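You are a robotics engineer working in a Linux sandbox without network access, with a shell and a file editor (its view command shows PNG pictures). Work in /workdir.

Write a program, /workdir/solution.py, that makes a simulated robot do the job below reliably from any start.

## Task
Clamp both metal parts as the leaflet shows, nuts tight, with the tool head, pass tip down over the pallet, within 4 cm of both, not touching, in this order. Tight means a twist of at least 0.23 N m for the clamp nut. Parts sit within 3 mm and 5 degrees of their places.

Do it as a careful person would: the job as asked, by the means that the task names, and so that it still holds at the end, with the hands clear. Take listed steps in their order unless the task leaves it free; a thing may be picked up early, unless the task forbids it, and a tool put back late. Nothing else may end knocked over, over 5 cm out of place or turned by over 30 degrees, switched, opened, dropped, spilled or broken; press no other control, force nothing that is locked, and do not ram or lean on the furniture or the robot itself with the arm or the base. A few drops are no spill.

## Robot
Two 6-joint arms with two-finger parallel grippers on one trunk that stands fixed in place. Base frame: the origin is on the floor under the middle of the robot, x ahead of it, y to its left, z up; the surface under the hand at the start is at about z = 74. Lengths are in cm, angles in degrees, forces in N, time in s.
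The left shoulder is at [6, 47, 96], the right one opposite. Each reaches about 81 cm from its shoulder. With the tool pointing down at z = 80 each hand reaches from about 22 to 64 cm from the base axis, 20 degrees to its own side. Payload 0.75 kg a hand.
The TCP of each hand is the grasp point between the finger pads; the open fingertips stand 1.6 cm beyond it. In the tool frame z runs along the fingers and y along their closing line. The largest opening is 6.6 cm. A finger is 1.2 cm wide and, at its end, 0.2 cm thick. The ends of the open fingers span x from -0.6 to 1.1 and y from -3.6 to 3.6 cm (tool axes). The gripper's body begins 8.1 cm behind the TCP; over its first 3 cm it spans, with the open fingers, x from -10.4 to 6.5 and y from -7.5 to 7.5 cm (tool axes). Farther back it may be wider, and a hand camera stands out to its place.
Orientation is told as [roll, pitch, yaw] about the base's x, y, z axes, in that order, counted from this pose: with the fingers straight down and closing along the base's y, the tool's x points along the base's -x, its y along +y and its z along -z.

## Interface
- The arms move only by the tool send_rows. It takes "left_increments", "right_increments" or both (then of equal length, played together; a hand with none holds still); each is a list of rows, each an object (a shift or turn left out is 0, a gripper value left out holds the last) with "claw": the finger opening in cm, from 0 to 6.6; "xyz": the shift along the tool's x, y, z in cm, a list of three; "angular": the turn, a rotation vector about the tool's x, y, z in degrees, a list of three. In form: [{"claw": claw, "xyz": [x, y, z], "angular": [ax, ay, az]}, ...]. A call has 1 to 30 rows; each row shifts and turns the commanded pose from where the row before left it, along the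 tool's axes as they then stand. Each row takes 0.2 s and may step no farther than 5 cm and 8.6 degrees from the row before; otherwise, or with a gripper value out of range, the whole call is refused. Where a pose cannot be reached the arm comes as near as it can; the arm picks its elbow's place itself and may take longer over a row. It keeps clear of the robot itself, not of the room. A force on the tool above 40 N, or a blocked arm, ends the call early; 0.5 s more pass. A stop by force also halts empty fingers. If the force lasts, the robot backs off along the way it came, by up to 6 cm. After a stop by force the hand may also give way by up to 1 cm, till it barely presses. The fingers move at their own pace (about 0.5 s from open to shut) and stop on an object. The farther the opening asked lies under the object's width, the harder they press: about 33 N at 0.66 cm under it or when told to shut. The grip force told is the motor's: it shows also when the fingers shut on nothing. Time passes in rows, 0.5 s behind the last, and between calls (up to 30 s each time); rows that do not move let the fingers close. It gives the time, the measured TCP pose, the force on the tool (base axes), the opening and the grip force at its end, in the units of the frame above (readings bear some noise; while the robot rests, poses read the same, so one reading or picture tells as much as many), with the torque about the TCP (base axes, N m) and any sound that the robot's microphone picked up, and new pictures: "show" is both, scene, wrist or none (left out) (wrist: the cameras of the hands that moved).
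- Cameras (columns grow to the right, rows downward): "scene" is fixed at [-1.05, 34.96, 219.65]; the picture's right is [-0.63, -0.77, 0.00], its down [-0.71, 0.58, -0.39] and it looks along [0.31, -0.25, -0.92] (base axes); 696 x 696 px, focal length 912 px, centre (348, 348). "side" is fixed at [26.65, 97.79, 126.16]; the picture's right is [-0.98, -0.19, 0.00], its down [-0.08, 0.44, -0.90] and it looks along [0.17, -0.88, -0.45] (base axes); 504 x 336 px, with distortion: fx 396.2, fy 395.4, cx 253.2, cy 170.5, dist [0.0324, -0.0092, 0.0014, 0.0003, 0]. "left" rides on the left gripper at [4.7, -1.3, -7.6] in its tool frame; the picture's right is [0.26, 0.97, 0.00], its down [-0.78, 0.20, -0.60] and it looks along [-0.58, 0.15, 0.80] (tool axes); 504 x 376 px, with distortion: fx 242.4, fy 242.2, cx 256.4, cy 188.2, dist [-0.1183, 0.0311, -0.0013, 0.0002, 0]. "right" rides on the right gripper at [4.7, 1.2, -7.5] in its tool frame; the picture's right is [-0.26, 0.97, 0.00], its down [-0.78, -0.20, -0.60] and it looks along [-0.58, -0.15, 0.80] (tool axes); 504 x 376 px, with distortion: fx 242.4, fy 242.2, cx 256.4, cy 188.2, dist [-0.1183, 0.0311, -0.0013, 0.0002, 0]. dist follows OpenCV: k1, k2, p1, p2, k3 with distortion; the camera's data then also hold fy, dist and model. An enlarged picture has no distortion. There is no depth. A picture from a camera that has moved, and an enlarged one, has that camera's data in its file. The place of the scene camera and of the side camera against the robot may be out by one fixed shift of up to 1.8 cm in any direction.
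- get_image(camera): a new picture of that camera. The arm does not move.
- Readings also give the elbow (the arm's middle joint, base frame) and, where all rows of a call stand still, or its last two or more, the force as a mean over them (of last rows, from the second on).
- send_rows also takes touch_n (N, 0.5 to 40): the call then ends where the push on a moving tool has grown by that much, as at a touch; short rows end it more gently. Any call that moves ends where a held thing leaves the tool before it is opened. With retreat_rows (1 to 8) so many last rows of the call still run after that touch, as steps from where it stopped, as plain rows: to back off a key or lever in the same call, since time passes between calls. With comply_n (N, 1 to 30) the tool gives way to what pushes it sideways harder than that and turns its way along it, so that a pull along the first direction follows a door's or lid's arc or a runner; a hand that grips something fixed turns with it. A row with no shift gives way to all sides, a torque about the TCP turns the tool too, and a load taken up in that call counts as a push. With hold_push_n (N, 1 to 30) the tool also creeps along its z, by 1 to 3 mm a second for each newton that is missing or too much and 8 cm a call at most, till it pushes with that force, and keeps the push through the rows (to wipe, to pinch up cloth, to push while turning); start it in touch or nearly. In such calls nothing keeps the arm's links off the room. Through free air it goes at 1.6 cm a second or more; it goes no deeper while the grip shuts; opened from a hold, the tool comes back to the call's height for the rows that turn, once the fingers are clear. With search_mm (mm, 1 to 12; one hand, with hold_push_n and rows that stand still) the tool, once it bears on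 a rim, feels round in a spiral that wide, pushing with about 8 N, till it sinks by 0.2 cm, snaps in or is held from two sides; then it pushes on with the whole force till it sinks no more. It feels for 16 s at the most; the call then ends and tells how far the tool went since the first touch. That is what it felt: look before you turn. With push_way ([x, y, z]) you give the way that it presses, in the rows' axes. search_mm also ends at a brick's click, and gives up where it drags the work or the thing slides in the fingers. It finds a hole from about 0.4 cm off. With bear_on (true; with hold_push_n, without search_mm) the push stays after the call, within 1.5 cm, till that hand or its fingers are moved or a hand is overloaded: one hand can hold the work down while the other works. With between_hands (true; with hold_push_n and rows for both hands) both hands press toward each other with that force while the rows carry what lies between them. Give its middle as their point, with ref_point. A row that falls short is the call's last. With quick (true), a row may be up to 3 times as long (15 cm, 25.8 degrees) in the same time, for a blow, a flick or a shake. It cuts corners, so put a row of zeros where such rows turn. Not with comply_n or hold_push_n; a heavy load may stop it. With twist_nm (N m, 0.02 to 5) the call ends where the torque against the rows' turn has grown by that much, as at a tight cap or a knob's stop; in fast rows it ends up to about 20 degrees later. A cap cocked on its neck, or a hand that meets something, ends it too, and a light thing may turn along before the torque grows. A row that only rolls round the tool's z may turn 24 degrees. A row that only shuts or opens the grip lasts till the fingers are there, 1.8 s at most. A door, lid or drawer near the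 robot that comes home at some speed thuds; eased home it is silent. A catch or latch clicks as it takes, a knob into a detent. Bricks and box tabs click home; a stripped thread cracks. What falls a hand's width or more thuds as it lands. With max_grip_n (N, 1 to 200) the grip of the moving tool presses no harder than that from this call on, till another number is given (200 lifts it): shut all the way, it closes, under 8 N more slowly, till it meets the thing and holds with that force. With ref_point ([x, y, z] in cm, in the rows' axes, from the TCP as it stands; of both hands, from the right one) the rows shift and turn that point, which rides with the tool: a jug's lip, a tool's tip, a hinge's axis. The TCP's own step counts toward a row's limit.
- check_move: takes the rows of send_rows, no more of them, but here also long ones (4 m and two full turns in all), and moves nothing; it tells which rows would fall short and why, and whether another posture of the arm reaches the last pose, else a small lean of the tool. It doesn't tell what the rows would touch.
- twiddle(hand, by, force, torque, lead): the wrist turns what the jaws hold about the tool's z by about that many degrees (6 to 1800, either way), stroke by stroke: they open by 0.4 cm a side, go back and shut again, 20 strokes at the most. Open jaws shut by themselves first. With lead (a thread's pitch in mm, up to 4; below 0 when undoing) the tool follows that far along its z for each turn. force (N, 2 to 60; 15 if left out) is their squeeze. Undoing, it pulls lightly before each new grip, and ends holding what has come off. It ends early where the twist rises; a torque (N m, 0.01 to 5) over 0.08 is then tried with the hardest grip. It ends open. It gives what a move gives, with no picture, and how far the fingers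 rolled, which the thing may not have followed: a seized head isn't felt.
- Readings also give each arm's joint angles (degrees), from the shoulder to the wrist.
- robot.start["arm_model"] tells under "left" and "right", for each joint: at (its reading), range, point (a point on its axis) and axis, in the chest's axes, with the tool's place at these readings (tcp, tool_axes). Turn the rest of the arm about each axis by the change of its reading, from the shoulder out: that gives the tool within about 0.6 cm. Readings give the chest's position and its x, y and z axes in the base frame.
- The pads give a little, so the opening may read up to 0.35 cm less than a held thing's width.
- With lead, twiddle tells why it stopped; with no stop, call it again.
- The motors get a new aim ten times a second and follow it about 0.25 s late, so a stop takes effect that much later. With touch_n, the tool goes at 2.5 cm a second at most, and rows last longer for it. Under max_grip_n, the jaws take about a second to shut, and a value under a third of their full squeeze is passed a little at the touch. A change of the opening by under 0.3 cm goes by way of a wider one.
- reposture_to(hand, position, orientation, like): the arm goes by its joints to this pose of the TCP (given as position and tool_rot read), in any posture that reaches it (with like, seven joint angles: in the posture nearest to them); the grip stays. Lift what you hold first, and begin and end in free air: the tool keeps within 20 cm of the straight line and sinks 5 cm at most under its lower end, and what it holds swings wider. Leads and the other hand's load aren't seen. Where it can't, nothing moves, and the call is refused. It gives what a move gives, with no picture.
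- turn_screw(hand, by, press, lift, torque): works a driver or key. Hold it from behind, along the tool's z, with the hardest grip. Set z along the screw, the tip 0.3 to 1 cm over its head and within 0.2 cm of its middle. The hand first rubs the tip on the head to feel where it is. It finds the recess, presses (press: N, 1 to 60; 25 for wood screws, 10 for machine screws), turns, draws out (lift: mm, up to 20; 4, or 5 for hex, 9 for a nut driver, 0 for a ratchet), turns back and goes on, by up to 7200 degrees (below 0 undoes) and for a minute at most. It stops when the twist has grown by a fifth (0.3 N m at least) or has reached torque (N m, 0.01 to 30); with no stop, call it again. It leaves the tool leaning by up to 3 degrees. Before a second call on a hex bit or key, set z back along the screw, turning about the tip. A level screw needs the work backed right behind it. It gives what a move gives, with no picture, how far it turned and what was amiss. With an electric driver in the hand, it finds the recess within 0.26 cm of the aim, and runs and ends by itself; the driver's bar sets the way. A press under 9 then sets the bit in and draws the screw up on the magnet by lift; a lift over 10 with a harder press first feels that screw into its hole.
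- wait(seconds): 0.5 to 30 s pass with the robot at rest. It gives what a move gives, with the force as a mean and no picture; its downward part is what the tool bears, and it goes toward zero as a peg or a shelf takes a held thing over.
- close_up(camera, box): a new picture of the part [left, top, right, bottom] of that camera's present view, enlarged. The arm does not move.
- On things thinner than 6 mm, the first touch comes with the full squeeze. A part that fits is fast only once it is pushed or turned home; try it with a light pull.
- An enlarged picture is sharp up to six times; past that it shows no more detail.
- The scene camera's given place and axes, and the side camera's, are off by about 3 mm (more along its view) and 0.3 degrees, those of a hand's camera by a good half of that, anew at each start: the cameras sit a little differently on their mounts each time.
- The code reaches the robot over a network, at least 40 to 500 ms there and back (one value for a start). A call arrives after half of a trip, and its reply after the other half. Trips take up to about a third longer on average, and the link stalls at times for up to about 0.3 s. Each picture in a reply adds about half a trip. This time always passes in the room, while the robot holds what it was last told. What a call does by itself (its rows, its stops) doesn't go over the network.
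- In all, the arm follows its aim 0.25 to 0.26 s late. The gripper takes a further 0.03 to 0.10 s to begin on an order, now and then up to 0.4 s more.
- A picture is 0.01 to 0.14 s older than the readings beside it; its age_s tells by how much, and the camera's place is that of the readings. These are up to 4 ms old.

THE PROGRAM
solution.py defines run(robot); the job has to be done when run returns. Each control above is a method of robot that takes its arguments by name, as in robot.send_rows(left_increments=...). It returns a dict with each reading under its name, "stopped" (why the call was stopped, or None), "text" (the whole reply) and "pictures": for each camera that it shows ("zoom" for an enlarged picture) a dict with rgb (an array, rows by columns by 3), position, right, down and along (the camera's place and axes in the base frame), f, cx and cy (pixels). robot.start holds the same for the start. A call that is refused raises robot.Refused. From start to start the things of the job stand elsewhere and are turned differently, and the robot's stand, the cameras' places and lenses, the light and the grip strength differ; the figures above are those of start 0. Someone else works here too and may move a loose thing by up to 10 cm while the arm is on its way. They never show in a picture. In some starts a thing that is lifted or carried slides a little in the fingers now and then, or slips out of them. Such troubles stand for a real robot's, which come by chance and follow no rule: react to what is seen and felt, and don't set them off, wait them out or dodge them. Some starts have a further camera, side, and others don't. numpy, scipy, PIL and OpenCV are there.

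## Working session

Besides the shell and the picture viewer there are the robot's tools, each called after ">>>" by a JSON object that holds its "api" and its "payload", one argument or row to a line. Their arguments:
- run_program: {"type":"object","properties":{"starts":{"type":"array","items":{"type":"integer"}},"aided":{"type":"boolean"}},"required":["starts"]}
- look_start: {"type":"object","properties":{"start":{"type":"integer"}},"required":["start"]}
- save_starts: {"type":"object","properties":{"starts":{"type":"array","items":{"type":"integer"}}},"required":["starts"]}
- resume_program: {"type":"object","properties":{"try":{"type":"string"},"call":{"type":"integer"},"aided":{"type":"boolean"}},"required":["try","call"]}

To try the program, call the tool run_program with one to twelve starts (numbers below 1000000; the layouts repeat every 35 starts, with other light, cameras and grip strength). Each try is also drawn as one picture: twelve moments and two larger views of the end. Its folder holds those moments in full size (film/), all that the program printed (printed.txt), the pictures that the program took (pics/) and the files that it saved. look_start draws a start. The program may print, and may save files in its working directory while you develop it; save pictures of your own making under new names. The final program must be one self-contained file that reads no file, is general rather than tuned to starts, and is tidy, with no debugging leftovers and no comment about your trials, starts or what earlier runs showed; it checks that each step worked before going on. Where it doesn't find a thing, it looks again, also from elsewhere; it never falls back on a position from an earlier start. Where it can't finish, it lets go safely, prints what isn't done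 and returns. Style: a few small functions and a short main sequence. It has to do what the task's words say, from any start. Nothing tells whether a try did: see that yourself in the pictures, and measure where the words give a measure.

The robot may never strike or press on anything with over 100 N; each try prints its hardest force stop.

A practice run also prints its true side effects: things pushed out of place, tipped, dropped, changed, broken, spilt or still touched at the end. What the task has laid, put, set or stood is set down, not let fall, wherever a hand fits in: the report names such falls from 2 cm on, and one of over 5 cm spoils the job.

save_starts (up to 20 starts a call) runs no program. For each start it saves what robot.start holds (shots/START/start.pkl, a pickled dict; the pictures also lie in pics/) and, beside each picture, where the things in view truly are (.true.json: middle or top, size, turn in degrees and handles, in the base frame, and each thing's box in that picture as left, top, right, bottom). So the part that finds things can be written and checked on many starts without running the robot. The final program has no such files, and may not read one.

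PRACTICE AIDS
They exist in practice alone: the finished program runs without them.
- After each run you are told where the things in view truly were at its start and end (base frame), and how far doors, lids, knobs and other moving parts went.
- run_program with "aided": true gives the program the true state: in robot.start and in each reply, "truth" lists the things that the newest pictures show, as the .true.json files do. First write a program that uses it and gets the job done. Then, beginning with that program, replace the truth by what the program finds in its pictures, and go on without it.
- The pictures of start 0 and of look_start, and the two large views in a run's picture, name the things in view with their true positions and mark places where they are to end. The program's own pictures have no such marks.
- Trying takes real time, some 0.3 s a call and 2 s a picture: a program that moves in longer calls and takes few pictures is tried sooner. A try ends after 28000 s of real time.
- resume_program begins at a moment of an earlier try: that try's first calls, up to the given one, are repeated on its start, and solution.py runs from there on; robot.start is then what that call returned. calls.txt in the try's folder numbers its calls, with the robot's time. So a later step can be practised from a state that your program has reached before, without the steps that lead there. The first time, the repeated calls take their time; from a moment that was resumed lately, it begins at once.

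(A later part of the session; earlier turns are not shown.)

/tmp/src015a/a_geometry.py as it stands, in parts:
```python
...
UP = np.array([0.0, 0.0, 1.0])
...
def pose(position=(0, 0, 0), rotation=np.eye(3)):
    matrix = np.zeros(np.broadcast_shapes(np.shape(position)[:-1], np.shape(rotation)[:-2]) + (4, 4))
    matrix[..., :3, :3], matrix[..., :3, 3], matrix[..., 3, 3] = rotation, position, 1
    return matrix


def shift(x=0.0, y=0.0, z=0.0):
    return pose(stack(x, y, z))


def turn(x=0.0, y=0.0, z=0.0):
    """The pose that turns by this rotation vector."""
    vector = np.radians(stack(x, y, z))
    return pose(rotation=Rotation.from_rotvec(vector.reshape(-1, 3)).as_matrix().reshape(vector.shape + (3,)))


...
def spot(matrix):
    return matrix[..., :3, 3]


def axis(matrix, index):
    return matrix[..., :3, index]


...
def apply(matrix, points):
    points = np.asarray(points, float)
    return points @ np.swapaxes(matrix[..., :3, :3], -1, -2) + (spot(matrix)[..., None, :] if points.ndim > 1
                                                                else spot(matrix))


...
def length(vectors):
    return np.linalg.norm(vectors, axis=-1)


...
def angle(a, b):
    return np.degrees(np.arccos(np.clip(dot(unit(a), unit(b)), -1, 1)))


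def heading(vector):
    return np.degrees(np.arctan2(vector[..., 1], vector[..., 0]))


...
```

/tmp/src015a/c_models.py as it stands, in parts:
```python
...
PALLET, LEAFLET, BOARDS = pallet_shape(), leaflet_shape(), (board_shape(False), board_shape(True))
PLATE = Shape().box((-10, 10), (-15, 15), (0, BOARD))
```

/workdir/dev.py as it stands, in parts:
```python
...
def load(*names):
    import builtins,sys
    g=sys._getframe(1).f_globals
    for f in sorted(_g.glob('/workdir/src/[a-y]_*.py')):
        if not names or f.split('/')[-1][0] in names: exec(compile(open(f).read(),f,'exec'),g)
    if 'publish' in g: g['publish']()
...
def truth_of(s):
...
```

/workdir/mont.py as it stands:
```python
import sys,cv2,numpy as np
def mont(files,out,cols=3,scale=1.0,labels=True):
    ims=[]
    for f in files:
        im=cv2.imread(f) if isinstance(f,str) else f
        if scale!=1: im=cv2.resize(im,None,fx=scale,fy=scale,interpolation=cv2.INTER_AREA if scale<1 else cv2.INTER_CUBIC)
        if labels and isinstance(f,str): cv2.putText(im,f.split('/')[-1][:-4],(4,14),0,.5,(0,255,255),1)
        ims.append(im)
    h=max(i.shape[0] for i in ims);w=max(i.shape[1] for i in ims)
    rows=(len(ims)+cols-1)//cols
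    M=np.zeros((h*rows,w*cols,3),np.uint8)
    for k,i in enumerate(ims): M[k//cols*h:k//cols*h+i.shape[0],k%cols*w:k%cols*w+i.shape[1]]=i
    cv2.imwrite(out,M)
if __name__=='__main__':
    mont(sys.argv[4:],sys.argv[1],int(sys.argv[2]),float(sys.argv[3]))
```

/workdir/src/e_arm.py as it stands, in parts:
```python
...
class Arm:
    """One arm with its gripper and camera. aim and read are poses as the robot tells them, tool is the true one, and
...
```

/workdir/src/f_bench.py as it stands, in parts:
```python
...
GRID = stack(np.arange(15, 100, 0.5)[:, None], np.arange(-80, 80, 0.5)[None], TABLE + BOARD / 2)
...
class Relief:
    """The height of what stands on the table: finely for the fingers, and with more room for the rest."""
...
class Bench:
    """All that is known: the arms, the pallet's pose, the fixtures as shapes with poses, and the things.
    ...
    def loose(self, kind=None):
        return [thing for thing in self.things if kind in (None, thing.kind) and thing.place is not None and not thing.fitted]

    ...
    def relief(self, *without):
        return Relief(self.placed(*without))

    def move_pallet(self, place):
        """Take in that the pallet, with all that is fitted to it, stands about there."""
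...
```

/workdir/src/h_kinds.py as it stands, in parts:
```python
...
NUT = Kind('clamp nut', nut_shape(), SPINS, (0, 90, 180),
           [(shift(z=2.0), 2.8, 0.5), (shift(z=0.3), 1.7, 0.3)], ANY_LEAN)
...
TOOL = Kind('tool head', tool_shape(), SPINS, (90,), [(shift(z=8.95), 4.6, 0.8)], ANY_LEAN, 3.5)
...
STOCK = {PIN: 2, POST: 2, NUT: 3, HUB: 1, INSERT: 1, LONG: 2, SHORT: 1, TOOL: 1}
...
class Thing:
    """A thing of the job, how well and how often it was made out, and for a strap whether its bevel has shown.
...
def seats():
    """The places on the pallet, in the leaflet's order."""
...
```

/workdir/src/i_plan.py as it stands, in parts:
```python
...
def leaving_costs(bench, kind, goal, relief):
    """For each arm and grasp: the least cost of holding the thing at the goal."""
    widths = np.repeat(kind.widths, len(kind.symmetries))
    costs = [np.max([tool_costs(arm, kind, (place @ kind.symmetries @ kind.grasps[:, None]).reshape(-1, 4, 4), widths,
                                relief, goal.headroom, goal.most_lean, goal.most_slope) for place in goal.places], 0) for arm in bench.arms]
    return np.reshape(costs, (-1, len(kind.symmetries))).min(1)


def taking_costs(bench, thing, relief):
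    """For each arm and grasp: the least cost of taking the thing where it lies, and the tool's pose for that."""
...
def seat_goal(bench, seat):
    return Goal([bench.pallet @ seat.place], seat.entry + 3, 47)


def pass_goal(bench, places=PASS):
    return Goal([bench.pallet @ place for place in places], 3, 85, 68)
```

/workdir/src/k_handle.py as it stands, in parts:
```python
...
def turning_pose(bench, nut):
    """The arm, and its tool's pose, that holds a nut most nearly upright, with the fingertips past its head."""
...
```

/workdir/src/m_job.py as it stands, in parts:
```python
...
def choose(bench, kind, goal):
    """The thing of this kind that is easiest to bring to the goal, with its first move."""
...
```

```bash
cd /workdir; awk '/^\[(39[0-9]|4[01][0-9]) /' runs/016_start31/log.txt | grep -v "  low"| cut -c1-170 | head -25; echo ...; awk '/^\[(49[0-9]|5[0-9][0-9]|6[0-2][0-9]) /' runs/016_start31/log.txt | grep -v "  low"| grep -v "pallet right"| cut -c1-170 | head -60; python3 mont.py /tmp/m.png 3 0.9 runs/016_start31/dbg/{194,195,201,202,207,208}.jpg
```

```text
[397 485s] held heel post 0.75 0.75 104 [ 0.07 -0.00 -0.12] [-0.35  0.37  0.00]  #181
[397 485s] LOWERED heel post [ 0.07 -0.03  0.02] [ 0.58  0.03 -0.07] [-11.9, 9.3, 18.1]
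[401 489s] pallet left 0.77 141 [ 0.00  0.00 -0.10] [ 0.28  0.01 -0.02] #182
[402 489s] thing heel post 0.86 129 [ 0.02 -0.05 -0.02] [-0.22  0.10 -0.01] #183
[402 489s] thing heel post 0.85 129 [ 0.02 -0.05 -0.61] [-0.20  0.08 -0.02] #184
[402 489s] thing heel post 0.85 129 [ 0.02 -0.05 -1.21] [-0.20  0.09  0.06] #185
[402 489s] SEATED heel post 0.86 [ 0.05  0.02 -0.02] [-0.10 -0.22 -0.01]
[402 489s] SAVED
[402 489s] PLAN heel post [54.50  1.26 75.26] 0.80 4.53 right 30.17 None
[406 504s] thing heel post 0.86 139 [ 0.17 -0.35  0.07] [-0.30  0.02 -0.02] #186
[408 506s] thing heel post 0.81 144 [ 0.02 -0.01  0.01] [0.09 0.03 0.01] #187
[412 511s] settled [-0.03  0.03 -0.26] [ 0.05 -0.11  0.27] 
[413 512s] gripped 2.08 2.20 23.10
[415 516s] held heel post 0.79 0.79 120 [ 0.06  0.00 -0.12] [ 0.08  0.13 -0.05]  #188
[418 524s] held heel post 0.73 0.73 119 [ 0.02 -0.00  0.01] [ 0.01  0.02 -0.01]  #189
[419 524s] pallet right 0.86 267 [ 0.33 -0.06  0.22] [ 0.04 -0.07  0.06] #190
...
[490 588s] held heel post 0.75 0.75 129 [-0.00 -0.00  0.00] [ 0.02 -0.03 -0.01]  #207
[491 588s] lined [0.04 0.10 1.91] [-0.03  0.03  0.27]
[514 611s] held heel post 0.73 0.30 112 [ 0.04 -0.01 -0.11] [ 0.64  8.19 -0.37] LOOSE #209
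[514 611s] LOWERED heel post [ 0.06 -0.13  0.72] [-7.72  2.03  0.40] [-9.0, 7.2, 11.5]
[514 611s] MISSED
[517 614s] held heel post 0.64 0.64 129 [-0.01  0.01 -0.01] [-0.09 -3.26  0.07]  #210
[520 617s] held heel post 0.67 0.67 128 [-0.01 -0.00  0.00] [ 0.02 -0.17 -0.01]  #212
[521 617s] lined [0.01 0.19 2.67] [0.02 0.41 0.37]
[523 618s] held heel post 0.69 0.69 128 [-0.00 -0.00  0.00] [ 0.03 -0.03 -0.02]  #214
[524 618s] lined [0.01 0.22 1.95] [0.31 0.22 0.17]
[547 641s] held heel post 0.79 0.18 125 [-0.19 -0.00 -0.20] [  0.21 -15.33  -0.08] LOOSE #216
[547 641s] LOWERED heel post [0.11 0.29 1.17] [14.63 -0.36  0.28] [-7.3, -5.0, 16.3]
[547 641s] MISSED
[548 643s] TROUBLE the heel post does not go in
[550 646s] held heel post 0.82 0.82 125 [ 0.02 -0.01 -0.00] [ 0.11  0.13 -0.03]  #217
[552 648s] held heel post 0.85 0.85 125 [-0.00  0.00  0.00] [ 0.00  0.03 -0.00]  #218
[556 653s] down [0.11 0.26 0.10] [ 0.40 -0.48 -0.29]
[560 656s] thing heel post 0.89 131 [0.30 0.28 0.00] [-0.41  0.43 -0.00] #219
[560 656s] PLAN heel post [32.41 -5.46 75.26] 0.80 0.09 right 0.06 None
[562 658s] thing heel post 0.93 130 [-0.16  0.13  0.04] [ 0.07 -0.02  0.00] #220
[564 660s] thing heel post 0.91 131 [-0.00  0.01  0.02] [0.04 0.08 0.00] #221
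[568 665s] settled [-0.09 -0.13 -0.26] [-0.35  0.06 -0.05] 
[569 666s] gripped 2.05 2.20 22.90
[571 668s] held heel post 0.81 0.81 99 [ 0.07 -0.00 -0.05] [-0.00  0.03  0.00]  #222
[573 672s] held heel post 0.83 0.83 102 [-0.00 -0.00  0.01] [0.01 0.02 0.00]  #223
[576 674s] held heel post 0.81 0.81 102 [ 0.00  0.00 -0.01] [ 0.01 -0.01  0.00]  #225
[577 674s] lined [0.08 0.13 2.75] [0.23 0.35 0.27]
[579 676s] held heel post 0.81 0.81 102 [ 0.00  0.00 -0.00] [0.04 0.02 0.00]  #227
[580 676s] lined [0.11 0.11 1.97] [0.04 0.19 0.31]
[598 693s] held heel post 0.75 0.75 103 [ 0.02 -0.00 -0.11] [0.01 1.18 0.00]  #229
[598 693s] LOWERED heel post [ 0.03 -0.05  0.12] [-2.52 -0.26 -0.00] [-10.0, -5.1, 19.2]
[603 697s] thing heel post 0.91 130 [0.03 0.02 0.06] [-0.08  0.08 -0.01] #231
[603 697s] thing heel post 0.91 130 [ 0.03  0.02 -0.54] [-0.08  0.09  0.03] #232
[603 697s] thing heel post 0.91 130 [ 0.03  0.02 -1.14] [-0.07  0.09 -0.04] #233
[603 697s] SEATED heel post 0.91 [-0.02  0.03  0.06] [-0.09 -0.07 -0.04]
[603 697s] SAVED
[603 697s] PLAN long strap [ 48.74 -37.64  75.47] 0.65 3.25 right 1.17 [30.00 -0.60 74.00]
[606 704s] thing long strap 0.78 173 [-0.22  0.09 -0.58] [ 3.48 -2.02  0.38] #234
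[606 704s] thing long strap 0.67 164 [-0.18  0.20 -0.20] [ 5.91 -3.62  0.45] #235
[608 707s] thing long strap 0.73 120 [-0.02 -0.02 -0.09] [-1.16  0.43  0.56] #236
[612 712s] settled [-0.02 -0.05  0.21] [-0.22 -0.08  0.06] 
[613 713s] gripped 2.42 2.40 23.10
[615 715s] held long strap 0.74 0.41 100 [ 0.37 -0.00 -0.47] [ 1.69  1.11 -1.77] LOOSE #237
[617 720s] held long strap 0.69 0.69 152 [-0.05 -0.01  0.04] [-0.14 -0.57  0.11]  #238
[619 722s] held long strap 0.68 0.68 151 [-0.01 -0.01  0.03] [-0.08 -0.59 -0.10]  #239
[623 726s] down [0.06 0.05 0.11] [ 0.59  0.11 -0.38]
[627 730s] thing long strap 0.84 145 [0.15 0.14 0.00] [ 1.10 -0.15 -0.42] #240
[627 730s] thing long strap 0.66 170 [0.13 0.24 0.30] [ 7.85  2.14 -0.51] #241
[627 730s] PLAN long strap [30.22  0.18 74.70] 0.65 0.13 left 1.69 None
```

View /tmp/m.png

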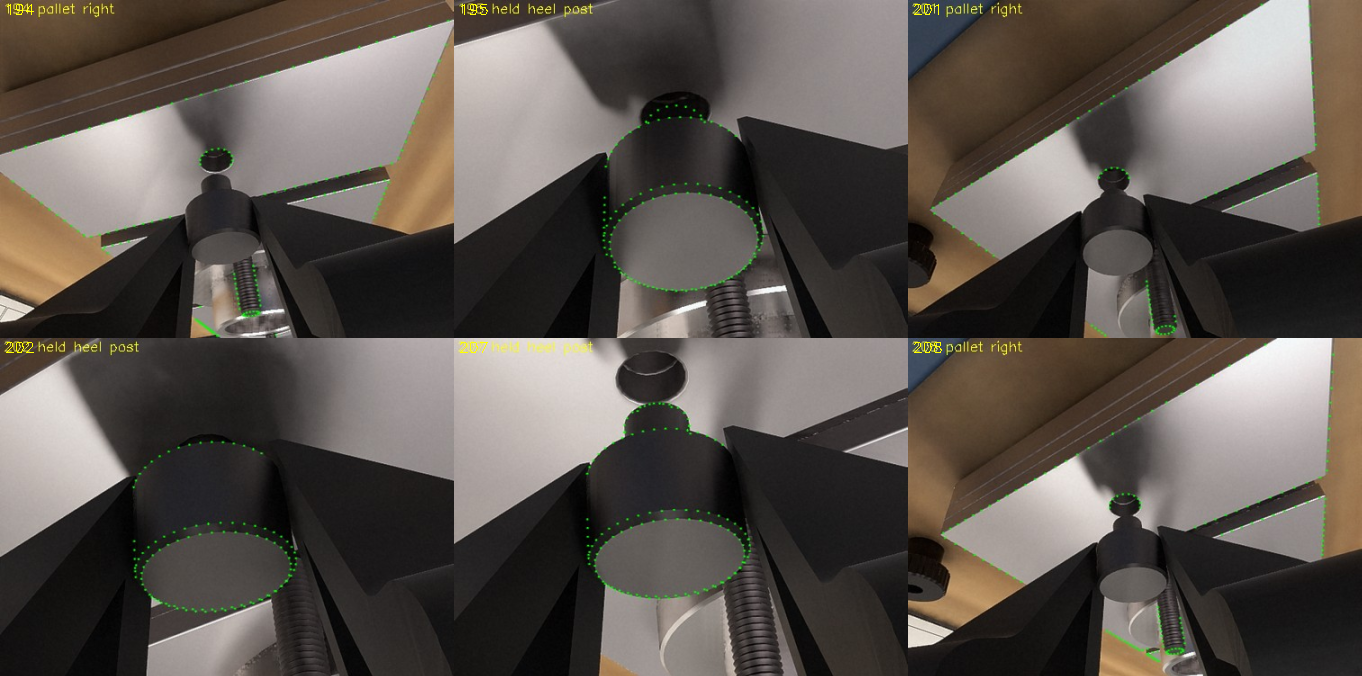

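```bash
cd /workdir; awk '/^\[(19[0-9]|2[0-4][0-9]) /' runs/016_start22/log.txt | grep -v "pallet \(right\|left\)"| cut -c1-150 | head -60
```

```text
[191 297s] held dowel pin 0.69 0.69 78 [ 0.00 -0.00 -0.03] [-0.25 -0.14  0.21]  #103
[193 303s] held dowel pin 0.71 0.71 79 [0.01 0.00 0.00] [-0.12  0.04  0.10]  #104
[196 309s] held dowel pin 0.73 0.73 79 [ 0.00 -0.00 -0.01] [-0.08 -0.05  0.07]  #106
[197 309s] lined [-0.18 -0.01  3.10] [ 0.13  0.04 -0.40]
[199 312s] held dowel pin 0.73 0.73 77 [ 0.01 -0.00 -0.03] [-0.02 -0.13  0.02]  #108
[200 312s] lined [-0.10 -0.06  2.28] [ 0.00 -0.09 -0.02]
[200 312s]   low [-0.10 -0.06  2.28] -0.04
[201 315s]   low [0.02 0.05 1.86] -0.00
[202 316s]   low [-0.05  0.10  1.47] -0.12
[203 317s]   low [ 0.01 -0.01  1.45] -0.13
[204 318s]   low [ 0.10 -0.06  1.48] 0.09
[205 319s]   low [ 0.10 -0.04  1.47] 0.13
[206 321s]   low [-0.02 -0.01  1.41] 0.14
[207 322s]   low [-0.02 -0.02  1.41] 0.34
[208 323s]   low [ 0.00 -0.02  1.41] 0.54
[209 324s]   low [ 0.03 -0.04  1.40] 0.72
[210 325s]   low [ 0.14 -0.07  1.39] 0.91
[211 327s]   low [ 0.02 -0.04  1.31] 0.99
[212 328s]   low [-0.11  0.09  1.28] 0.95
[213 329s]   low [0.02 0.08 1.27] 0.95
[214 330s]   low [0.18 0.05 1.27] 0.96
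[215 331s]   low [ 0.32 -0.06  1.18] 1.02
[216 332s]   low [ 0.23 -0.09  1.11] 1.22
[217 334s]   low [-0.76  0.00  0.35] 0.71
[218 335s]   low [-0.75 -0.09  0.19] 0.74
[219 336s]   low [-0.67 -0.11  0.14] 0.86
[220 336s] held dowel pin 0.75 0.35 63 [-0.97 -0.01 -0.31] [-1.44 16.43  1.49] LOOSE #110
[220 336s] LOWERED dowel pin [-0.74 -0.01  1.08] [-0.19 16.59  2.36] [-8.0, 0.9, 12.8]
[220 336s] MISSED
[221 339s] TROUBLE the dowel pin lies badly in the hand
[223 345s] held dowel pin 0.48 0.07 65 [0.26 0.01 0.24] [  0.92 -51.28  -0.35] LOOSE #111
[223 345s] TROUBLE aside the dowel pin lies badly in the hand
[223 345s] TROUBLE aside the dowel pin lies badly in the hand
[223 345s] TROUBLE aside the dowel pin lies badly in the hand
[224 350s]   low [0.00 0.00 3.00] 0.00
[225 351s]   low [-0.02  0.01  2.59] 0.04
[226 352s]   low [-0.01  0.01  2.10] 0.00
[227 353s]   low [-0.04 -0.01  1.70] 0.06
[228 354s]   low [-0.18  0.14  1.08] -0.11
[229 356s]   low [ 0.08 -0.12  0.80] 0.06
[230 357s]   low [0.10 0.01 0.32] 0.03
[231 358s]   low [ 0.20 -0.06  0.26] 0.42
[232 359s]   low [ 0.22 -0.12  0.11] 0.71
[233 360s]   low [ 0.14 -0.07 -0.27] 0.78
[234 362s]   low [ 0.03  0.02 -0.74] 0.75
[235 363s]   low [ 0.04  0.02 -0.74] 1.20
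[240 370s] survey [34.20 22.11 74.00]  #112
[241 370s] blob [34.47 21.79 74.00] 0.54 dowel pin [34.39 21.76 75.30] 0.87 #113
[241 370s] PLAN dowel pin [34.39 21.76 75.30] 0.87 0.12 left 7.51 None
[243 373s] thing dowel pin 0.79 108 [0.12 0.10 0.08] [0.14 0.50 0.00] #114
[245 376s] thing dowel pin 0.82 109 [0.04 0.01 0.02] [-0.26 -0.26  0.02] #115
[249 381s] settled [-0.05 -0.01 -0.12] [ 0.19  0.04 -0.04] 
```

```bash
cd /workdir; awk '/^\[(57[0-9]|58[0-9]|59[0-9]|60[0-9]|61[0-9]|62[0-5]) /' runs/016_start22/log.txt | grep -v "pallet \(right\|left\)"| cut -c1-150 | tail -48 | head -44
```

```text
[570 860s] thing long strap 0.65 166 [0.59 0.76 0.45] [ 1.59 -0.51 -0.21] #240
[570 860s] PLAN long strap [ 40.72 -22.56  75.84] 0.64 0.85 right 9.91 None
[572 862s] thing long strap 0.67 174 [-0.14 -0.24 -0.52] [-4.84  3.70  0.92] #241
[572 862s] thing long strap 0.71 181 [-0.04 -0.13 -0.37] [-2.19  1.79  0.34] #242
[574 864s] thing long strap 0.61 135 [0.08 0.12 0.25] [-0.38  1.50  0.03] #243
[578 870s] settled [-0.07  0.12  0.13] [0.16 0.12 0.05] 
[579 872s] gripped 2.37 2.40 24.80
[581 874s] held long strap 0.59 0.35 108 [ 0.30  0.01 -0.48] [-1.39  1.10  0.94] LOOSE #244
[584 885s] held long strap 0.58 0.46 152 [-0.17 -0.01  0.28] [-0.00  5.01 -0.26] LOOSE #245
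[586 891s] held long strap 0.59 0.59 152 [-0.00 -0.00  0.00] [-0.02 -0.12 -0.04]  #246
[589 896s] held long strap 0.59 0.59 151 [-0.00  0.00  0.00] [ 0.06  0.10 -0.07]  #248
[590 896s] lined [-0.16  0.21  4.44] [-0.65  0.12  0.16]
[592 900s] held long strap 0.58 0.58 152 [ 0.00 -0.00 -0.01] [-0.05  0.09  0.06]  #250
[593 900s] lined [0.04 0.27 4.27] [ 0.12 -0.04  0.21]
[593 900s]   low [0.04 0.27 4.27] -0.05
[594 902s]   low [ 0.05 -0.19  3.88] -0.01
[595 903s]   low [-0.02 -0.18  3.08] -0.35
[596 905s]   low [ 0.01 -0.13  3.06] -0.17
[597 906s]   low [0.21 0.07 3.01] -0.02
[598 907s]   low [0.21 0.07 3.00] 0.16
[599 908s]   low [-0.07 -0.08  3.08] 0.44
[600 909s]   low [0.02 0.05 3.03] 0.58
[601 911s]   low [0.06 0.09 2.95] 0.69
[602 912s]   low [0.06 0.08 2.95] 0.88
[603 913s]   low [-0.16 -0.09  3.00] 0.91
[604 914s]   low [-0.16 -0.09  3.00] 0.93
[605 915s]   low [-0.06  0.06  2.97] 0.93
[606 917s]   low [0.07 0.27 2.95] 0.93
[607 918s]   low [0.09 0.27 2.94] 0.88
[608 919s]   low [0.06 0.17 2.92] 0.81
[609 920s]   low [-0.20 -0.43  2.97] 0.84
[610 921s]   low [-0.09 -0.36  2.88] 0.83
[611 921s] held long strap 0.53 0.43 157 [-0.05 -0.02 -0.06] [ 0.33  8.07 -0.74] LOOSE #252
[611 921s] LOWERED long strap [-0.16 -0.24  3.05] [7.03 1.76 0.37] [-11.9, -10.0, 9.8]
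[611 921s] MISSED
[612 924s] TROUBLE the long strap lies badly in the hand
[615 936s] held long strap 0.52 0.52 137 [-0.00  0.00 -0.03] [-0.05  0.06  0.21]  #253
[617 939s] held long strap 0.49 0.49 135 [-0.04 -0.00  0.05] [ 0.10  0.12 -0.63]  #254
[617 939s]   low [-0.12  0.25  0.88] -0.05
[618 940s]   low [-0.22 -0.01  0.49] -0.01
[619 942s]   low [0.08 0.02 0.31] 0.26
[620 943s]   low [0.15 0.10 0.24] 0.65
[621 944s]   low [0.16 0.10 0.23] 1.09
[621 944s] down [0.16 0.10 0.23] [-0.35 -0.92  0.21]
```

```bash
cd /workdir; cat mock.py; cat dev.py | head -70
```

```text
"""Offline stand-in for the robot: python3 mock.py START  (runs solution.py in /tmp/mockSTART)"""
import sys,os,runpy,pickle,cv2,numpy as np
sys.path.insert(0,'/workdir')
from dev import truth_of
G=runpy.run_path('/workdir/solution.py');G=G['pose'].__globals__
globals().update({k:v for k,v in G.items() if not k.startswith('__')})
SH={'pallet':(pallet_shape(),(225,215,220),3.8),'dowel pin':(pin_shape(),(200,195,190),1.3),'heel post':(post_shape(),(120,110,105),1.3),'clamp nut':(nut_shape(),(30,28,28),1.3),'hub blank':(hub_shape(),(140,140,150),1.9),'tread insert':(insert_shape(),(150,140,145),1.9),'long strap':(strap_shape(4.1),(75,68,92),.6),'short strap':(strap_shape(2.9),(80,60,55),.6),'tool head':(tool_shape(),(130,125,125),7.25)}
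def faces(sh):
    if not hasattr(sh,'faces'):
        sh.faces=[]
        for c,pl in zip(sh.corners,sh.solids):
            sh.faces.append([(p,c[abs(c@p[:3]+p[3])<3e-3]) for p in pl])
    return sh.faces
class Robot:
    class Refused(Exception): pass
    def __init__(s,n):
        rng=np.random.default_rng(n);s.rng=rng
        st=pickle.load(open(f'/workdir/shots/{n%35}/start.pkl','rb'));s.t=0;s.things=[];s.truth=truth_of(n)
        for o in s.truth:
            if o['name'] in SH:
                sh,col,h=SH[o['name']];tilt=o['tilt'] if o['tilt']>45 else 0
                P=pose(o['centre'])@turn(z=o['yaw']+90*(45<tilt<135))@turn(y=tilt)@shift(x=.6*(o['name']=='long strap'),z=-h)
                if 'strap' in o['name'] and os.environ.get('UPSET'):
                    K=LONG if 'long' in o['name'] else SHORT;P=P@pose(K.middle*(1,1,0))@K.odd_rests[int(os.environ['UPSET'][sum('strap' in t[0] for t in s.things)])]
                s.things.append([o['name'],sh,P,col])
            elif 'board' in o['name']:
                sh=board_shape(o['name'][0]=='c').box((-10,10),(-15,15),(0,.8))
                s.things.append([o['name'],sh,pose((*o['centre'][:2],74))@turn(z=o['yaw']),(80,100,128)])
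        y=s.things[0][2][1,3]
        s.things.append(['leaflet',Shape().solid([(a,b,c) for a,c in((0,0),(14.8,26.5),(19.3,0)) for b in(-21,21)]),pose((max(64,s.things[0][2][0,3]+20),y,74)),(235,230,215)])
        s.h={}
        for side,sg in(('left',1),('right',-1)):
            m=Misreading(np.array([6,47*sg,96.]));m.state[:12]=rng.normal(size=12)*m.SPREAD[:12]*.8
            s.h[side]=dict(read=read_pose(st,side),aim=read_pose(st,side),w=6.6,m=m,mount=pose(rng.normal(size=3)*.1)@MOUNTS[side],held=None,S=m.shoulder)
        s.start=s.reply();s.start['pictures']={k:dict(st['pictures'][k],**s.cam(k)) for k in s.h}
        if os.environ.get('AIDED'): s.start['truth']=s.truth
    def cam(s,k):
        c=s.h[k]['read']@MOUNTS[k];return dict(position=spot(c),right=c[:3,0],down=c[:3,1],along=c[:3,2])
    def tool(s,k): return s.h[k]['m'].true(s.h[k]['read'])
    def reply(s,stopped=None):
        o=dict(stopped=stopped,text='',time_s=s.t,pictures={})
        for k,h in s.h.items():
            o[k+'_position']=spot(h['read']).round(2);o[k+'_tool_rot']=Rotation.from_matrix(h['read'][:3,:3]@np.diag([-1.,1,-1])).as_euler('xyz',degrees=True).round(1)
            o[k+'_grip_width']=h['w'];o[k+'_finger_force']=33.*(h['held'] is not None);o[k+'_wrist_force']=np.zeros(3);o[k+'_wrist_torque']=np.array([0,0,h.get('tq',0)])
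        return o
    def wait(s,seconds): s.t+=seconds;return s.reply()
    def grip(s,k,w):
        h=s.h[k];T=s.tool(k)
        if h['held'] is not None:
            if w>h['w']+.2:
                t=h['held'][0];h['held']=None;h['w']=w
                if 'strap' in t[0] and .2<t[2][2,2]<.8: print('TOPPLED',t[2][2,2].round(2));z=apply(t[2],t[1].extent())[:,2].min();t[2]=pose((*spot(t[2])[:2],z))@turn(z=heading(axis(t[2],0)));s.calm=s.t+5
            return
        if w<h['w']:
            ys=np.arange(-h['w']/2,h['w']/2,.02)
            for t in s.things[1:]:
                ins=np.any([t[1].gap(apply(inverse(t[2])@T,stack(.3,ys,z)))<0 for z in(1.5,1.2,.9,.5,.2)],0)
                if ins.any() and np.ptp(ys[ins])>w:
                    t[2]=T@shift(y=-ys[ins].mean())@inverse(T)@t[2];h['held']=(t,inverse(T)@t[2]);h['w']=np.ptp(ys[ins])-.2;return
        h['w']=w
    def send_rows(s,left_increments=None,right_increments=None,**kw):
        for k,rows in(('left',left_increments),('right',right_increments)):
            if not rows: continue
            h=s.h[k]
            if len(rows)>30: raise s.Refused('rows')
            for r in rows:
                d=pose(r.get('xyz',(0,0,0)))@turn(*r.get('angular',(0,0,0)))
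                if length(spot(d))>5 or length(turn_of(d))>(24 if abs(np.array(r.get('angular',(0,0,0)))[:2]).max()<1e-9 else 8.6): raise s.Refused('step')
                h['aim']=h['aim']@d
                qa,q=posture(h['S'],h['aim'])[0],posture(h['S'],h['read'])[0]
                a=Arm.lag(type('A',(),dict(shoulder=h['S'],weight=3.5*(h['held'] is not None and h['w']>4))),qa,np.array([[1],[-1]]))
                wt={'tool head':3.5,'tread insert':2.9,'hub blank':1.4}.get(h['held'][0][0],0) if h['held'] else 0;qn=np.clip(q,qa-a[0],qa-a[1])
                if qn[1]<q[1] and effort(q,wt)>1.035:
                    if q[1]-qn[1]>2: print('SATURATED',round(s.t,1),q.round(),qa.round());h['aim']=h['read'];return s.reply('stopped: the force passed')
                    qn[1]=q[1]
                h['read']=tool_at(h['S'],qn)
                h['tq']=0
                if h['held'] is not None:
                    t=h['held'][0];L=apply(inverse(s.things[0][2]),spot(t[2]))
                    if t[0]=='clamp nut' and 'xyz' not in r and 'angular' in r:
                        t[2]=shift(z=max(5.6-L[2],-r['angular'][2]/360*.125))@t[2];h['held']=(t,inverse(s.tool(k))@t[2])
                    else:
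                        N=s.tool(k)@h['held'][1];M=apply(inverse(s.things[0][2]),spot(N))
                        if abs(M[1])<.5 and abs(M[0])<18 and t[0]!='tool head': low={'dowel pin':1.6+2.6*(N[2,2]<0),'heel post':1.8,'clamp nut':min(6.35,L[2]),'long strap':4.4,'short strap':4.4}.get(t[0],3);up=74+low-N[2,3]
                        else: up=74+.8*any('board' in b[0] and (abs(apply(inverse(b[2]),spot(N))[:2])<(10,15)).all() for b in s.things)-apply(N,t[1].extent())[:,2].min()
                        if up>0: h['read']=shift(z=up)@h['read']
                        t[2]=s.tool(k)@h['held'][1]
                    h['tq']=.4*(t[0]=='clamp nut' and L[2]<5.63)
                if 'claw' in r: s.grip(k,r['claw'])
                if h['tq']>kw.get('twist_nm',9): h['aim']=h['read'];return s.reply('the torque has grown')
                s.t+=.2
                pts=apply(s.tool(k),np.vstack([finger_points(h['w']),body_points(h['w'])]))
                for t in s.things:
                    if s.t>getattr(s,'calm',0) and (h['held'] is None or t is not h['held'][0]) and length(pts-spot(t[2])).min()<32 and t[1].gap(apply(inverse(t[2]),pts)).min()<-.25: print('HIT',t[0],round(s.t,1))
                if pts[:,2].min()<73.9: print('HIT table',round(s.t,1))
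        s.t+=.6;return s.reply()
    def close_up(s,camera,box):
        h=s.h[camera];lens=s.start['pictures'][camera];b=np.array(box,float)
        c=(b.reshape(2,2)-(lens['cx'],lens['cy']))/lens['f'];c*=1-lens['dist'][0]*np.minimum(dot(c,c),1)[:,None]
        f=504/(c[1,0]-c[0,0]);cx,cy=-c[0]*f
        pic=dict(rgb=np.zeros((376,504,3),np.uint8),f=f,cx=cx,cy=cy,**s.cam(camera));v=View(pic,s.tool(camera)@h['mount'])
        im=np.empty((376,504,3),np.uint8);im[:]=(160,125,88)
        def poly(p,col):
            if ((p-v.eye)@v.camera[:3,2]).min()>.3: cv2.fillConvexPoly(im,cv2.convexHull(np.clip(v.project(p)*16,-3e5,3e5).round().astype(np.int32)),[int(x) for x in col],cv2.LINE_8,4)
        items=[]
        for n,sh,P,col in s.things+[['hand',hand_shape(h['w']),s.tool(camera),(20,20,20)]]:
            for c,fs in zip(sh.corners,faces(sh)):
                w=apply(P,c);flat=np.ptp(c,axis=0).max()>12.9
                items.append(((not flat,w[:,2].min().round(1)-.01*length(w.mean(0)-v.eye) if n!='hand' else 999),n,P,fs,col))
        a=np.linspace(0,6.283,20)
        for _,n,P,fs,col in sorted(items,key=lambda i:i[0]):
            e=apply(inverse(P),v.eye)
            for p,c in fs:
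                if p[:3]@e+p[3]>0 and len(c)>2: poly(apply(P,c),np.array(col)*(.45+.55*max(0,(P[:3,:3]@p[:3])[2])))
            if n=='pallet':
                for x in PIN_HOLES+POST_HOLES: r=.65 if x in PIN_HOLES else .55;poly(apply(P,stack(x+r*np.cos(a),r*np.sin(a),3)),(70,65,65))
        pic['rgb']=np.clip(cv2.GaussianBlur(im,(0,0),.7)+s.rng.normal(size=im.shape)*2,0,255).astype(np.uint8);s.t+=.3
        return dict(pictures=dict(zoom=pic),stopped=None,text='')
    def tell(s,bench):
        K={k.name:k for k in STOCK};D=bench.pallet@inverse(s.things[0][2])
        for n,sh,P,col in s.things[1:]:
            if n in K: bench.things.append(Thing(K[n],D@P))
            elif n=='leaflet': bench.fixtures.append((LEAFLET,D@P))
            else: bench.fixtures+=[(PLATE,D@P),(BOARDS[n[0]=='c'],D@P)]
        bench.table[:]=(GRID[...,0]>24.5)&(abs(GRID[...,1])<66);bench.bare=bench.table>0;bench.floor=Relief(bench.fixtures)
if __name__=='__main__':
    n=int(sys.argv[1]);os.makedirs(f'/tmp/mock{n}',exist_ok=True);os.chdir(f'/tmp/mock{n}');os.system('rm -rf dbg')
    r=Robot(n);G['run'](r);P=r.things[0][2]
    print('time',round(r.t),[(t[0][:7],*spot(inverse(P)@t[2]).round(1).tolist()) for t in r.things[1:] if 'board' not in t[0] and t[0]!='leaflet'])
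import pickle,cv2,numpy as np
from mont import mont
from scipy.spatial.transform import Rotation as Rot
def proj(p,X):
    d=np.asarray(X)-p['position'];z=d@p['along']
    return np.stack([p['cx']-.5+p['f']*(d@p['right'])/z,p['cy']-.5+p['f']*(d@p['down'])/z],-1)
def rectify(p,o,ex,ey,xr,yr,res):
    xs=np.arange(xr[0],xr[1],res);ys=np.arange(yr[1],yr[0],-res)
    X=np.asarray(o)+xs[None,:,None]*ex+ys[:,None,None]*ey
    uv=proj(p,X).astype(np.float32)
    return cv2.remap(p['rgb'][:,:,::-1],uv[...,0],uv[...,1],cv2.INTER_LINEAR)
def grid(im,xr,yr,res,step=1):
    im=im.copy()
    for x in np.arange(np.ceil(xr[0]),xr[1],step):
        u=int(round((x-xr[0])/res));cv2.line(im,(u,0),(u,10),(0,0,255),1);cv2.putText(im,f'{x:g}',(u-6,22),0,.35,(0,0,255),1)
    for y in np.arange(np.ceil(yr[0]),yr[1],step):
        v=int(round((yr[1]-y)/res));cv2.line(im,(0,v),(10,v),(0,0,255),1);cv2.putText(im,f'{y:g}',(12,v+4),0,.35,(0,0,255),1)
    return im
import glob as _g
def load(*names):
    import builtins,sys
    g=sys._getframe(1).f_globals
    for f in sorted(_g.glob('/workdir/src/[a-y]_*.py')):
        if not names or f.split('/')[-1][0] in names: exec(compile(open(f).read(),f,'exec'),g)
    if 'publish' in g: g['publish']()
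def draw(v,items,k=1,col=(0,255,0),im=None,r=8):
    if im is None: im=cv2.resize(v.rgb[:,:,::-1],None,fx=k,fy=k,interpolation=cv2.INTER_CUBIC)
    for sh,pl in items:
        for p in v.edges(sh,pl)[1]: cv2.circle(im,tuple(int(round(c)) for c in ((p+.5)*k-.5)*16),r,col,-1,cv2.LINE_AA,4)
    return im

def loadview(path):
    import sys
    d=pickle.load(open(path,'rb'));V=sys.modules['sol'].View;sh=lambda s:sys.modules['sol'].all_shapes()[s] if isinstance(s,int) else s
    v=V(dict(rgb=cv2.imdecode(d['png'],1),f=d['f'],cx=d['centre'][0]+.5,cy=d['centre'][1]+.5),d['camera'],[(sh(s),p,m) for s,p,m in d['blockers']])
    v.items=[(sh(s),p) for s,p in d['items']];v.words=d['words'];return v
def calls(run):
    out=[];f=open(run+'/calls.pkl','rb')
    while 1:
        try: out.append(pickle.load(f))
        except EOFError: return out
def truth_of(s):
    import json
    th={}
    for cam in ('scene','side','left','right'):
        try: t=json.load(open(f'/workdir/shots/{s%35}/pics/000_{cam}.true.json'))['things']
        except Exception as e: continue
        for o in t: th[(o['name'],tuple(o['centre']))]=o
    return list(th.values())
```

```bash
cd /workdir; cat > tb.py <<'EOF'
"""truth-based bench for offline planner checks: exec(open('tb.py').read()) after load()"""
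import pickle,time
HT={'pallet':3.8,'dowel pin':1.3,'heel post':1.3,'clamp nut':1.3,'hub blank':1.9,'tread insert':1.9,'long strap':.6,'short strap':.6,'tool head':7.25}
def truth_bench(n):
    st=pickle.load(open(f'/workdir/shots/{n%35}/start.pkl','rb'))
    R=type('R',(),dict(start=st))();b=Bench([Arm(R,'left'),Arm(R,'right')]);K={k.name:k for k in STOCK};fx=[]
    for o in truth_of(n):
        if o['name'] in HT:
            tilt=o['tilt'] if o['tilt']>45 else 0
            P=pose(o['centre'])@turn(z=o['yaw']+90*(45<tilt<135))@turn(y=tilt)@shift(x=.6*(o['name']=='long strap'),z=-HT[o['name']])
            if o['name']=='pallet': b.move_pallet(P)
            else: b.things.append(Thing(K[o['name']],P))
        elif 'board' in o['name']:
            P=pose((*o['centre'][:2],74))@turn(z=o['yaw']);fx+=[(PLATE,P),(BOARDS[o['name'][0]=='c'],P)]
    b.fixtures+=fx+[(LEAFLET,pose((max(64,b.pallet[0,3]+20),b.pallet[1,3],74)))]
    b.table[:]=(GRID[...,0]>24.5)&(abs(GRID[...,1])<66);b.bare=b.table>0;b.floor=Relief(b.fixtures)
    return b
EOF
cat > /tmp/feas.py <<'EOF'
from dev import *; load()
import sys,os
note=lambda *a,**k:None
exec(open('tb.py').read())
for n in eval(os.environ['NS']):
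    b=truth_bench(n);out=[]
    for seat in seats():
        goal=seat_goal(b,seat);hops=0;first=None
        lv=leaving_costs(b,seat.kind,goal,b.relief()).min()
        while hops<4:
            try: thing,move=choose(b,seat.kind,goal)
            except Exception as e: thing=None;break
            if first is None: first=move.cost;tk=taking_costs(b,thing,b.relief(thing))[0].min()
            hops+=1
            if move.stopover is None or not np.isfinite(move.cost): break
            thing.place=move.stopover
        if thing is None: out.append('none');continue
        thing.place=b.pallet@seat.place;thing.fitted=True
        s=f'{seat.kind.name.split()[-1][:3]}:{tk:.0f}/{lv:.0f}/{first:.0f}' if (first>11 or tk>5 or lv>5) else ''
        if seat.kind is NUT:
            a,t=turning_pose(b,thing);l=angle(axis(t,2),-UP)
            if l>12: s+=f' lean{l:.0f}'
        if s: out.append(s)
    goal=pass_goal(b);thing,move=choose(b,TOOL,goal)
    out.append(f'tool:{taking_costs(b,thing,b.relief(thing))[0].min():.0f}/{leaving_costs(b,TOOL,goal,b.relief()).min():.0f}/{move.cost:.0f}')
    print(n,spot(b.pallet)[:2].round(),round(heading(axis(b.pallet,0))),*out,flush=True)
EOF
time (NS='range(0,32,2)' python3 - < /tmp/feas.py > /tmp/f0.txt 2>&1 & NS='range(1,32,2)' python3 - < /tmp/feas.py > /tmp/f1.txt 2>&1; wait); cat /tmp/f0.txt /tmp/f1.txt | sort -n
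```

```text
0 [44.  5.] -90 tool:9/3/18
1 [35. -0.] -91 tool:0/1/5
2 [34. 10.] 91 tool:0/0/11
3 [ 42. -11.] -90 bla:0/0/15 tool:3/0/10
4 [44.  4.] -88 tool:17/4/26
5 [44.  5.] -90 nut:0/0/17 tool:0/3/8
6 [44. -9.] -88 nut:0/0/16 tool:17/1/26
7 [43. -6.] -90 tool:11/1/20
8 [44. -1.] -94 tool:2/4/7
9 [42. -5.] -91 str:9/0/11 tool:13/2/27
10 [41. -6.] -90 bla:0/0/12 str:8/0/9 tool:4/1/12
11 [44.  5.] -90 tool:4/3/12
12 [ 42. -10.] -93 tool:0/0/4
13 [49. -1.] -94 str:7/1/8  lean14 tool:1/7/14
14 [45. 10.] -87 str:11/0/14 tool:0/1/10
15 [45. -1.] -92 str:6/0/7 tool:0/5/6
16 [47.  6.] -78 str:6/0/10 tool:0/5/10
17 [49.  1.] -85 pin:16/0/19 str:6/0/8  lean16 tool:1/8/12
18 [48.  0.] -90  lean14 tool:4/7/14
19 [ 51. -10.] -92 pin:10/0/13  lean16 tool:1/2/5
20 [44.  6.] -91 tool:inf/2/inf
21 [41.  9.] -85 tool:6/1/21
22 [47.  5.] -88 tool:inf/5/inf
23 [42. 10.] -90 tool:1/1/14
24 [50. -5.] -103 ins:0/4/11 tool:0/5/10
25 [44. -5.] -90 str:18/0/18 tool:0/2/5
26 [57.  0.] 92 ins:0/12/19 pos:0/0/14 str:0/24/30  lean14  lean30 tool:inf/12/inf
27 [44. -5.] -90 bla:0/0/13 nut:0/0/18 nut:13/0/inf tool:3/2/12
28 [44.  5.] -90 str:19/0/19 tool:12/3/22
29 [50.  6.] 79 tool:0/4/11
30 [44.  5.] -90 tool:0/3/8
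31 [44. -0.] -90 tool:0/5/10
real	3m10.601s
user	5m30.127s
sys	0m1.923s
```

```bash
cd /workdir; sed -n 1,124p src/c_models.py | grep -v "^$" | sed -n 1,110p; cat > /tmp/x.py <<'EOF'
from dev import *; load()
note=lambda *a,**k:None
exec(open('tb.py').read())
for n in (0,4,6,7,9,20,21,22,26,28,29):
    b=truth_bench(n);t=b.loose(TOOL)[0]
    h=apply(t.place,(0,0,8.95));S=b.arms[int(h[1]<0)].shoulder
    c,tools=taking_costs(b,t,b.relief(t));k=c.argmin()
    print(n,'hold',h.round(1),'r',length((h-S)[:2]).round(1),'tip',spot(t.place).round(1),'axis-radial',((heading(axis(t.place,2))-heading(h-S)+180)%360-180).round(),c.min().round(1),angle(axis(tools[k],2),-UP).round(),(90-angle(axis(tools[k],1),UP)).round())
EOF
python3 - < /tmp/x.py
```

```text
# ---------------------------------------------------------------- the things of the job
BOARD, DECK, STUD_TOP, LEDGE, THREAD_START, THREAD_END = 0.8, 3.0, 7.6, 1.4, 6.35, 5.6
PART_HEIGHT = 3.8
STUDS, PIN_HOLES, POST_HOLES, HUB_PIN, INSERT_MIDDLE = (-13.7, 2.1, 13.7), (-8.8, -2.8), (-16.7, 16.7), 7.9, -5.8
def pallet_shape():
    shape = Shape(0.4)
    ends = [-19.2, *(x + side for x in STUDS for side in (-0.52, 0.52)), 19.2]
    for x0, x1 in zip(ends[::2], ends[1::2]):
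        shape.box((x0, x1), (-6.5, 6.5), (0, DECK))
        shape.line((x0, -6.5, DECK), (x1, -6.5, DECK), (x1, 6.5, DECK), (x0, 6.5, DECK), closed=True)
    shape.spacing = 0.2
    for x in PIN_HOLES + POST_HOLES:
        shape.ring(0.65 if x in PIN_HOLES else 0.55, DECK, x)
    for x in STUDS:
        shape.cone(0.39, DECK, 0.39, STUD_TOP - 0.15, x).ring(0.3, STUD_TOP, x)
    return shape.cone(0.8, DECK, 0.8, DECK + 1.05, HUB_PIN).ring(0.65, DECK + 1.2, HUB_PIN)
def pin_shape():
    shape = Shape(0.12).cone(0.6, 0.18, 0.6, 2.42).ring(0.6, 0.18).ring(0.6, 2.42).ring(0.42, 0).ring(0.42, 2.6)
    return shape.cone(0.42, 0, 0.6, 0.18, outline=False).cone(0.6, 2.42, 0.42, 2.6, outline=False)
def post_shape():
    shape = Shape(0.15).cone(1.1, 1.2, 1.1, 2.52).ring(1.1, 1.2).ring(1.1, 2.52).ring(1.02, 2.6)
    return shape.cone(0.5, 0.15, 0.5, 1.2).ring(0.5, 0.15).ring(0.35, 0).cone(0.35, 0, 0.5, 0.15, outline=False)
def nut_shape():
    shape = Shape(0.15).cone(1.39, 1.4, 1.39, 2.55).ring(1.37, 1.45).ring(1.37, 2.55).ring(0.43, 2.6)
    return shape.cone(0.85, 0, 0.85, 1.4).ring(0.85, 0.03).ring(0.45, 0)
def hub_shape():
    shape = Shape(0.3).cone(4.2, 0, 4.2, 1.34).ring(4.2, 0).ring(4.17, 1.37)
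    return shape.cone(2.6, LEDGE, 2.6, 3.7).ring(2.6, 3.7).ring(2.5, 3.8).ring(2.1, 3.8)
def insert_shape():
    shape = Shape(0.3).box((-6.3, 6.3), (-2.7, 2.7), (0, 1.35))
    arc = [(y, 2.77 - 0.52 * (y / 2.7) ** 2) for y in np.linspace(-2.7, 2.7, 7)]
    shape.solid([(x, y, z) for x in (-4.48, 4.48) for y, z in arc + [(-2.7, 1.35), (2.7, 1.35)]])
    shape.solid([(x, y * side, z) for x in (-4.0, 4.0) for side in (-1, 1) for y, z in ((2.5, 2), (2, 3.2), (0.7, 3.7))])
    shape.line((-6.3, -2.7, 0), (6.3, -2.7, 0), (6.3, 2.7, 0), (-6.3, 2.7, 0), closed=True)
    for x, side in itertools.product((-3, -1, 1, 3), (-0.3, 0.3)):
        shape.line(*((x + side + 0.92 * np.sin(0.6 * y), y, 3.82 - 0.09 * y * y) for y in np.linspace(-2.1, 2.1, 9)))
    for s in (-1, 1):
        shape.line((4.5 * s, -2.7, 1.35), (6.3 * s, -2.7, 1.35), (6.3 * s, 2.7, 1.35), (4.5 * s, 2.7, 1.35))
        shape.line(*((4.48 * s, y, z) for y, z in arc)).line((-4.5, 2.7 * s, 2.25), (4.5, 2.7 * s, 2.25))
        for y in (-2.7, 2.7):
            shape.line((6.3 * s, y, 0), (6.3 * s, y, 1.35))
    return shape
def strap_shape(tail):
    """A strap with its slot at the origin and its nose along x; the short one has a nose at both ends."""
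    back = [(-tail, 1.2)] if tail > 3 else [(-1.6, 1.2), (-tail, 0.55)]
    side = [(-tail, 0), (2.9, 0), (2.9, 0.55), (1.6, 1.2)] + back
    shape = Shape(0.2).solid([(x, y, z) for x, z in side for y in (-1.2, 1.2)])
    for y in (-1.2, 1.2):
        shape.line(*((x, y, z) for x, z in side), closed=True)
    for x, z in side:
        shape.line((x, -1.2, z), (x, 1.2, z))
    quarter = [(0.66, 0.17), (0.57, 0.39), (0.35, 0.48)]
    half = quarter + [(-x, y) for x, y in quarter[::-1]]
    for z in (0, 1.2):
        shape.line(*((x * s, y * s, z) for s in (1, -1) for x, y in half), closed=True)
    return shape
def tool_shape():
    """The tool head with its tip at the origin."""
    shape = Shape(0.25).cone(0.38, 0.1, 0.4, 3.5).cone(1.4, 3.8, 1.4, 5.5).cone(1.25, 5.5, 1.25, 8.2)
    shape.cone(2.3, 8.2, 2.3, 9.7).cone(1.59, 9.7, 0.89, 14.5)
    return shape.ring(1.4, 3.8).ring(1.4, 5.5).ring(2.3, 8.25).ring(2.3, 9.65).ring(0.89, 14.5)
def board_shape(for_clamps):
    """The rim, the label and the holders of one of the two blue boards."""
    shape = Shape(0.6).box((-5, 5), (-14.8, -14), (BOARD - 0.2, BOARD))
    shape.line((-10, -15, BOARD), (10, -15, BOARD), (10, 15, BOARD), (-10, 15, BOARD), closed=True)
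    shape.spacing = 0.25
    shape.line((-5, -14, BOARD), (5, -14, BOARD))
    posts = [(1.05, 2.0, *at) for at in ((-6.2, 11.5), (-6.2, 5), (-1.2, -10.5), (4.8, -10.5))]
    if for_clamps:
        posts = [(2.05, 6.6, -2.1, 10.5)] + [(0.35, 1.8, 6, y) for y in (2.5, -4, -10.5)]
        for y in (2.5, -4, -10.5):
            shape.box((-6.2, -2.2), (y - 0.8, y + 0.8), (BOARD, 1.2))
            shape.line((-6.2, y - 0.8, 1.2), (-2.2, y - 0.8, 1.2), (-2.2, y + 0.8, 1.2), (-6.2, y + 0.8, 1.2), closed=True)
    for radius, top, x, y in posts:
        shape.cone(radius, BOARD, radius, top, x, y).ring(radius, top, x, y)
    return shape
def leaflet_shape():
    """The leaflet, with the middle of its front foot at the origin."""
    shape = Shape(0.6).solid([(x, y, z) for x, z in ((0, 0), (14.8, 26.5), (19.3, 0)) for y in (-21, 21)])
    return shape.line((14.8, -21, 26.5), (0, -21, 0), (0, 21, 0), (14.8, 21, 26.5))
def finger_section(width, back):
    """The corners of both fingers' cross-sections this far behind their tips, in the tool's frame."""
    inner, outer, far = width / 2 + 0.098 * back, width / 2 + 0.17 + 0.448 * min(back, 5.5), -0.2 - 0.357 * back
    return np.array([[(x, y * side, 1.6 - back) for x, y in
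                      ((far, inner), (0.8 + 0.3 * back, inner), (0.8 + 0.195 * back, outer), (far, outer))]
                     for side in (-1, 1)])
def hand_shape(width):
    shape = Shape(0.1)
    for tip, middle, wide, root in zip(*(finger_section(width, back) for back in (0, 3, 5.5, 8))):
        shape.solid([*tip, *wide, *root]).line(*tip, closed=True)
        for a, b in zip(tip, middle):
            shape.line(a, b)
    return shape
PALLET, LEAFLET, BOARDS = pallet_shape(), leaflet_shape(), (board_shape(False), board_shape(True))
PLATE = Shape().box((-10, 10), (-15, 15), (0, BOARD))
0 hold [ 69.8 -35.8  76.4] r 64.8 tip [ 65.1 -28.4  74.7] axis-radial -68.0 9.5 29.0 -22.0
4 hold [55.4  2.3 76.4] r 66.7 tip [56.8 10.9 74.7] axis-radial -57.0 15.1 37.0 15.0
6 hold [ 57.6 -43.8  77.1] r 51.7 tip [ 50.1 -48.6  77.1] axis-radial 29.0 17.0 49.0 35.0
7 hold [61.9 -9.5 76.3] r 67.3 tip [ 59.2 -18.   76.3] axis-radial 38.0 10.6 40.0 15.0
9 hold [61.7 -8.3 76.4] r 67.8 tip [ 62.8 -17.1  74.7] axis-radial 62.0 13.0 35.0 22.0
20 hold [ 50.8 -21.6  77.2] r 51.5 tip [ 46.4 -29.3  75.8] axis-radial 31.0 inf 99.0 0.0
21 hold [ 55.7 -10.3  76.3] r 61.8 tip [ 58.3 -18.8  76.3] axis-radial 71.0 6.2 21.0 15.0
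22 hold [ 56.1 -28.4  77.1] r 53.5 tip [ 48.6 -33.2  77.1] axis-radial 13.0 inf 90.0 0.0
26 hold [ 61.5 -34.4  77.1] r 56.9 tip [ 52.7 -36.3  77.1] axis-radial -1.0 inf 90.0 0.0
28 hold [ 73.5 -28.7  76.4] r 69.9 tip [ 64.7 -29.6  74.7] axis-radial -9.0 12.1 41.0 0.0
29 hold [ 47.4 -24.1  77.1] r 47.3 tip [ 54.7 -18.9  77.1] axis-radial -174.0 0.3 15.0 0.0
```

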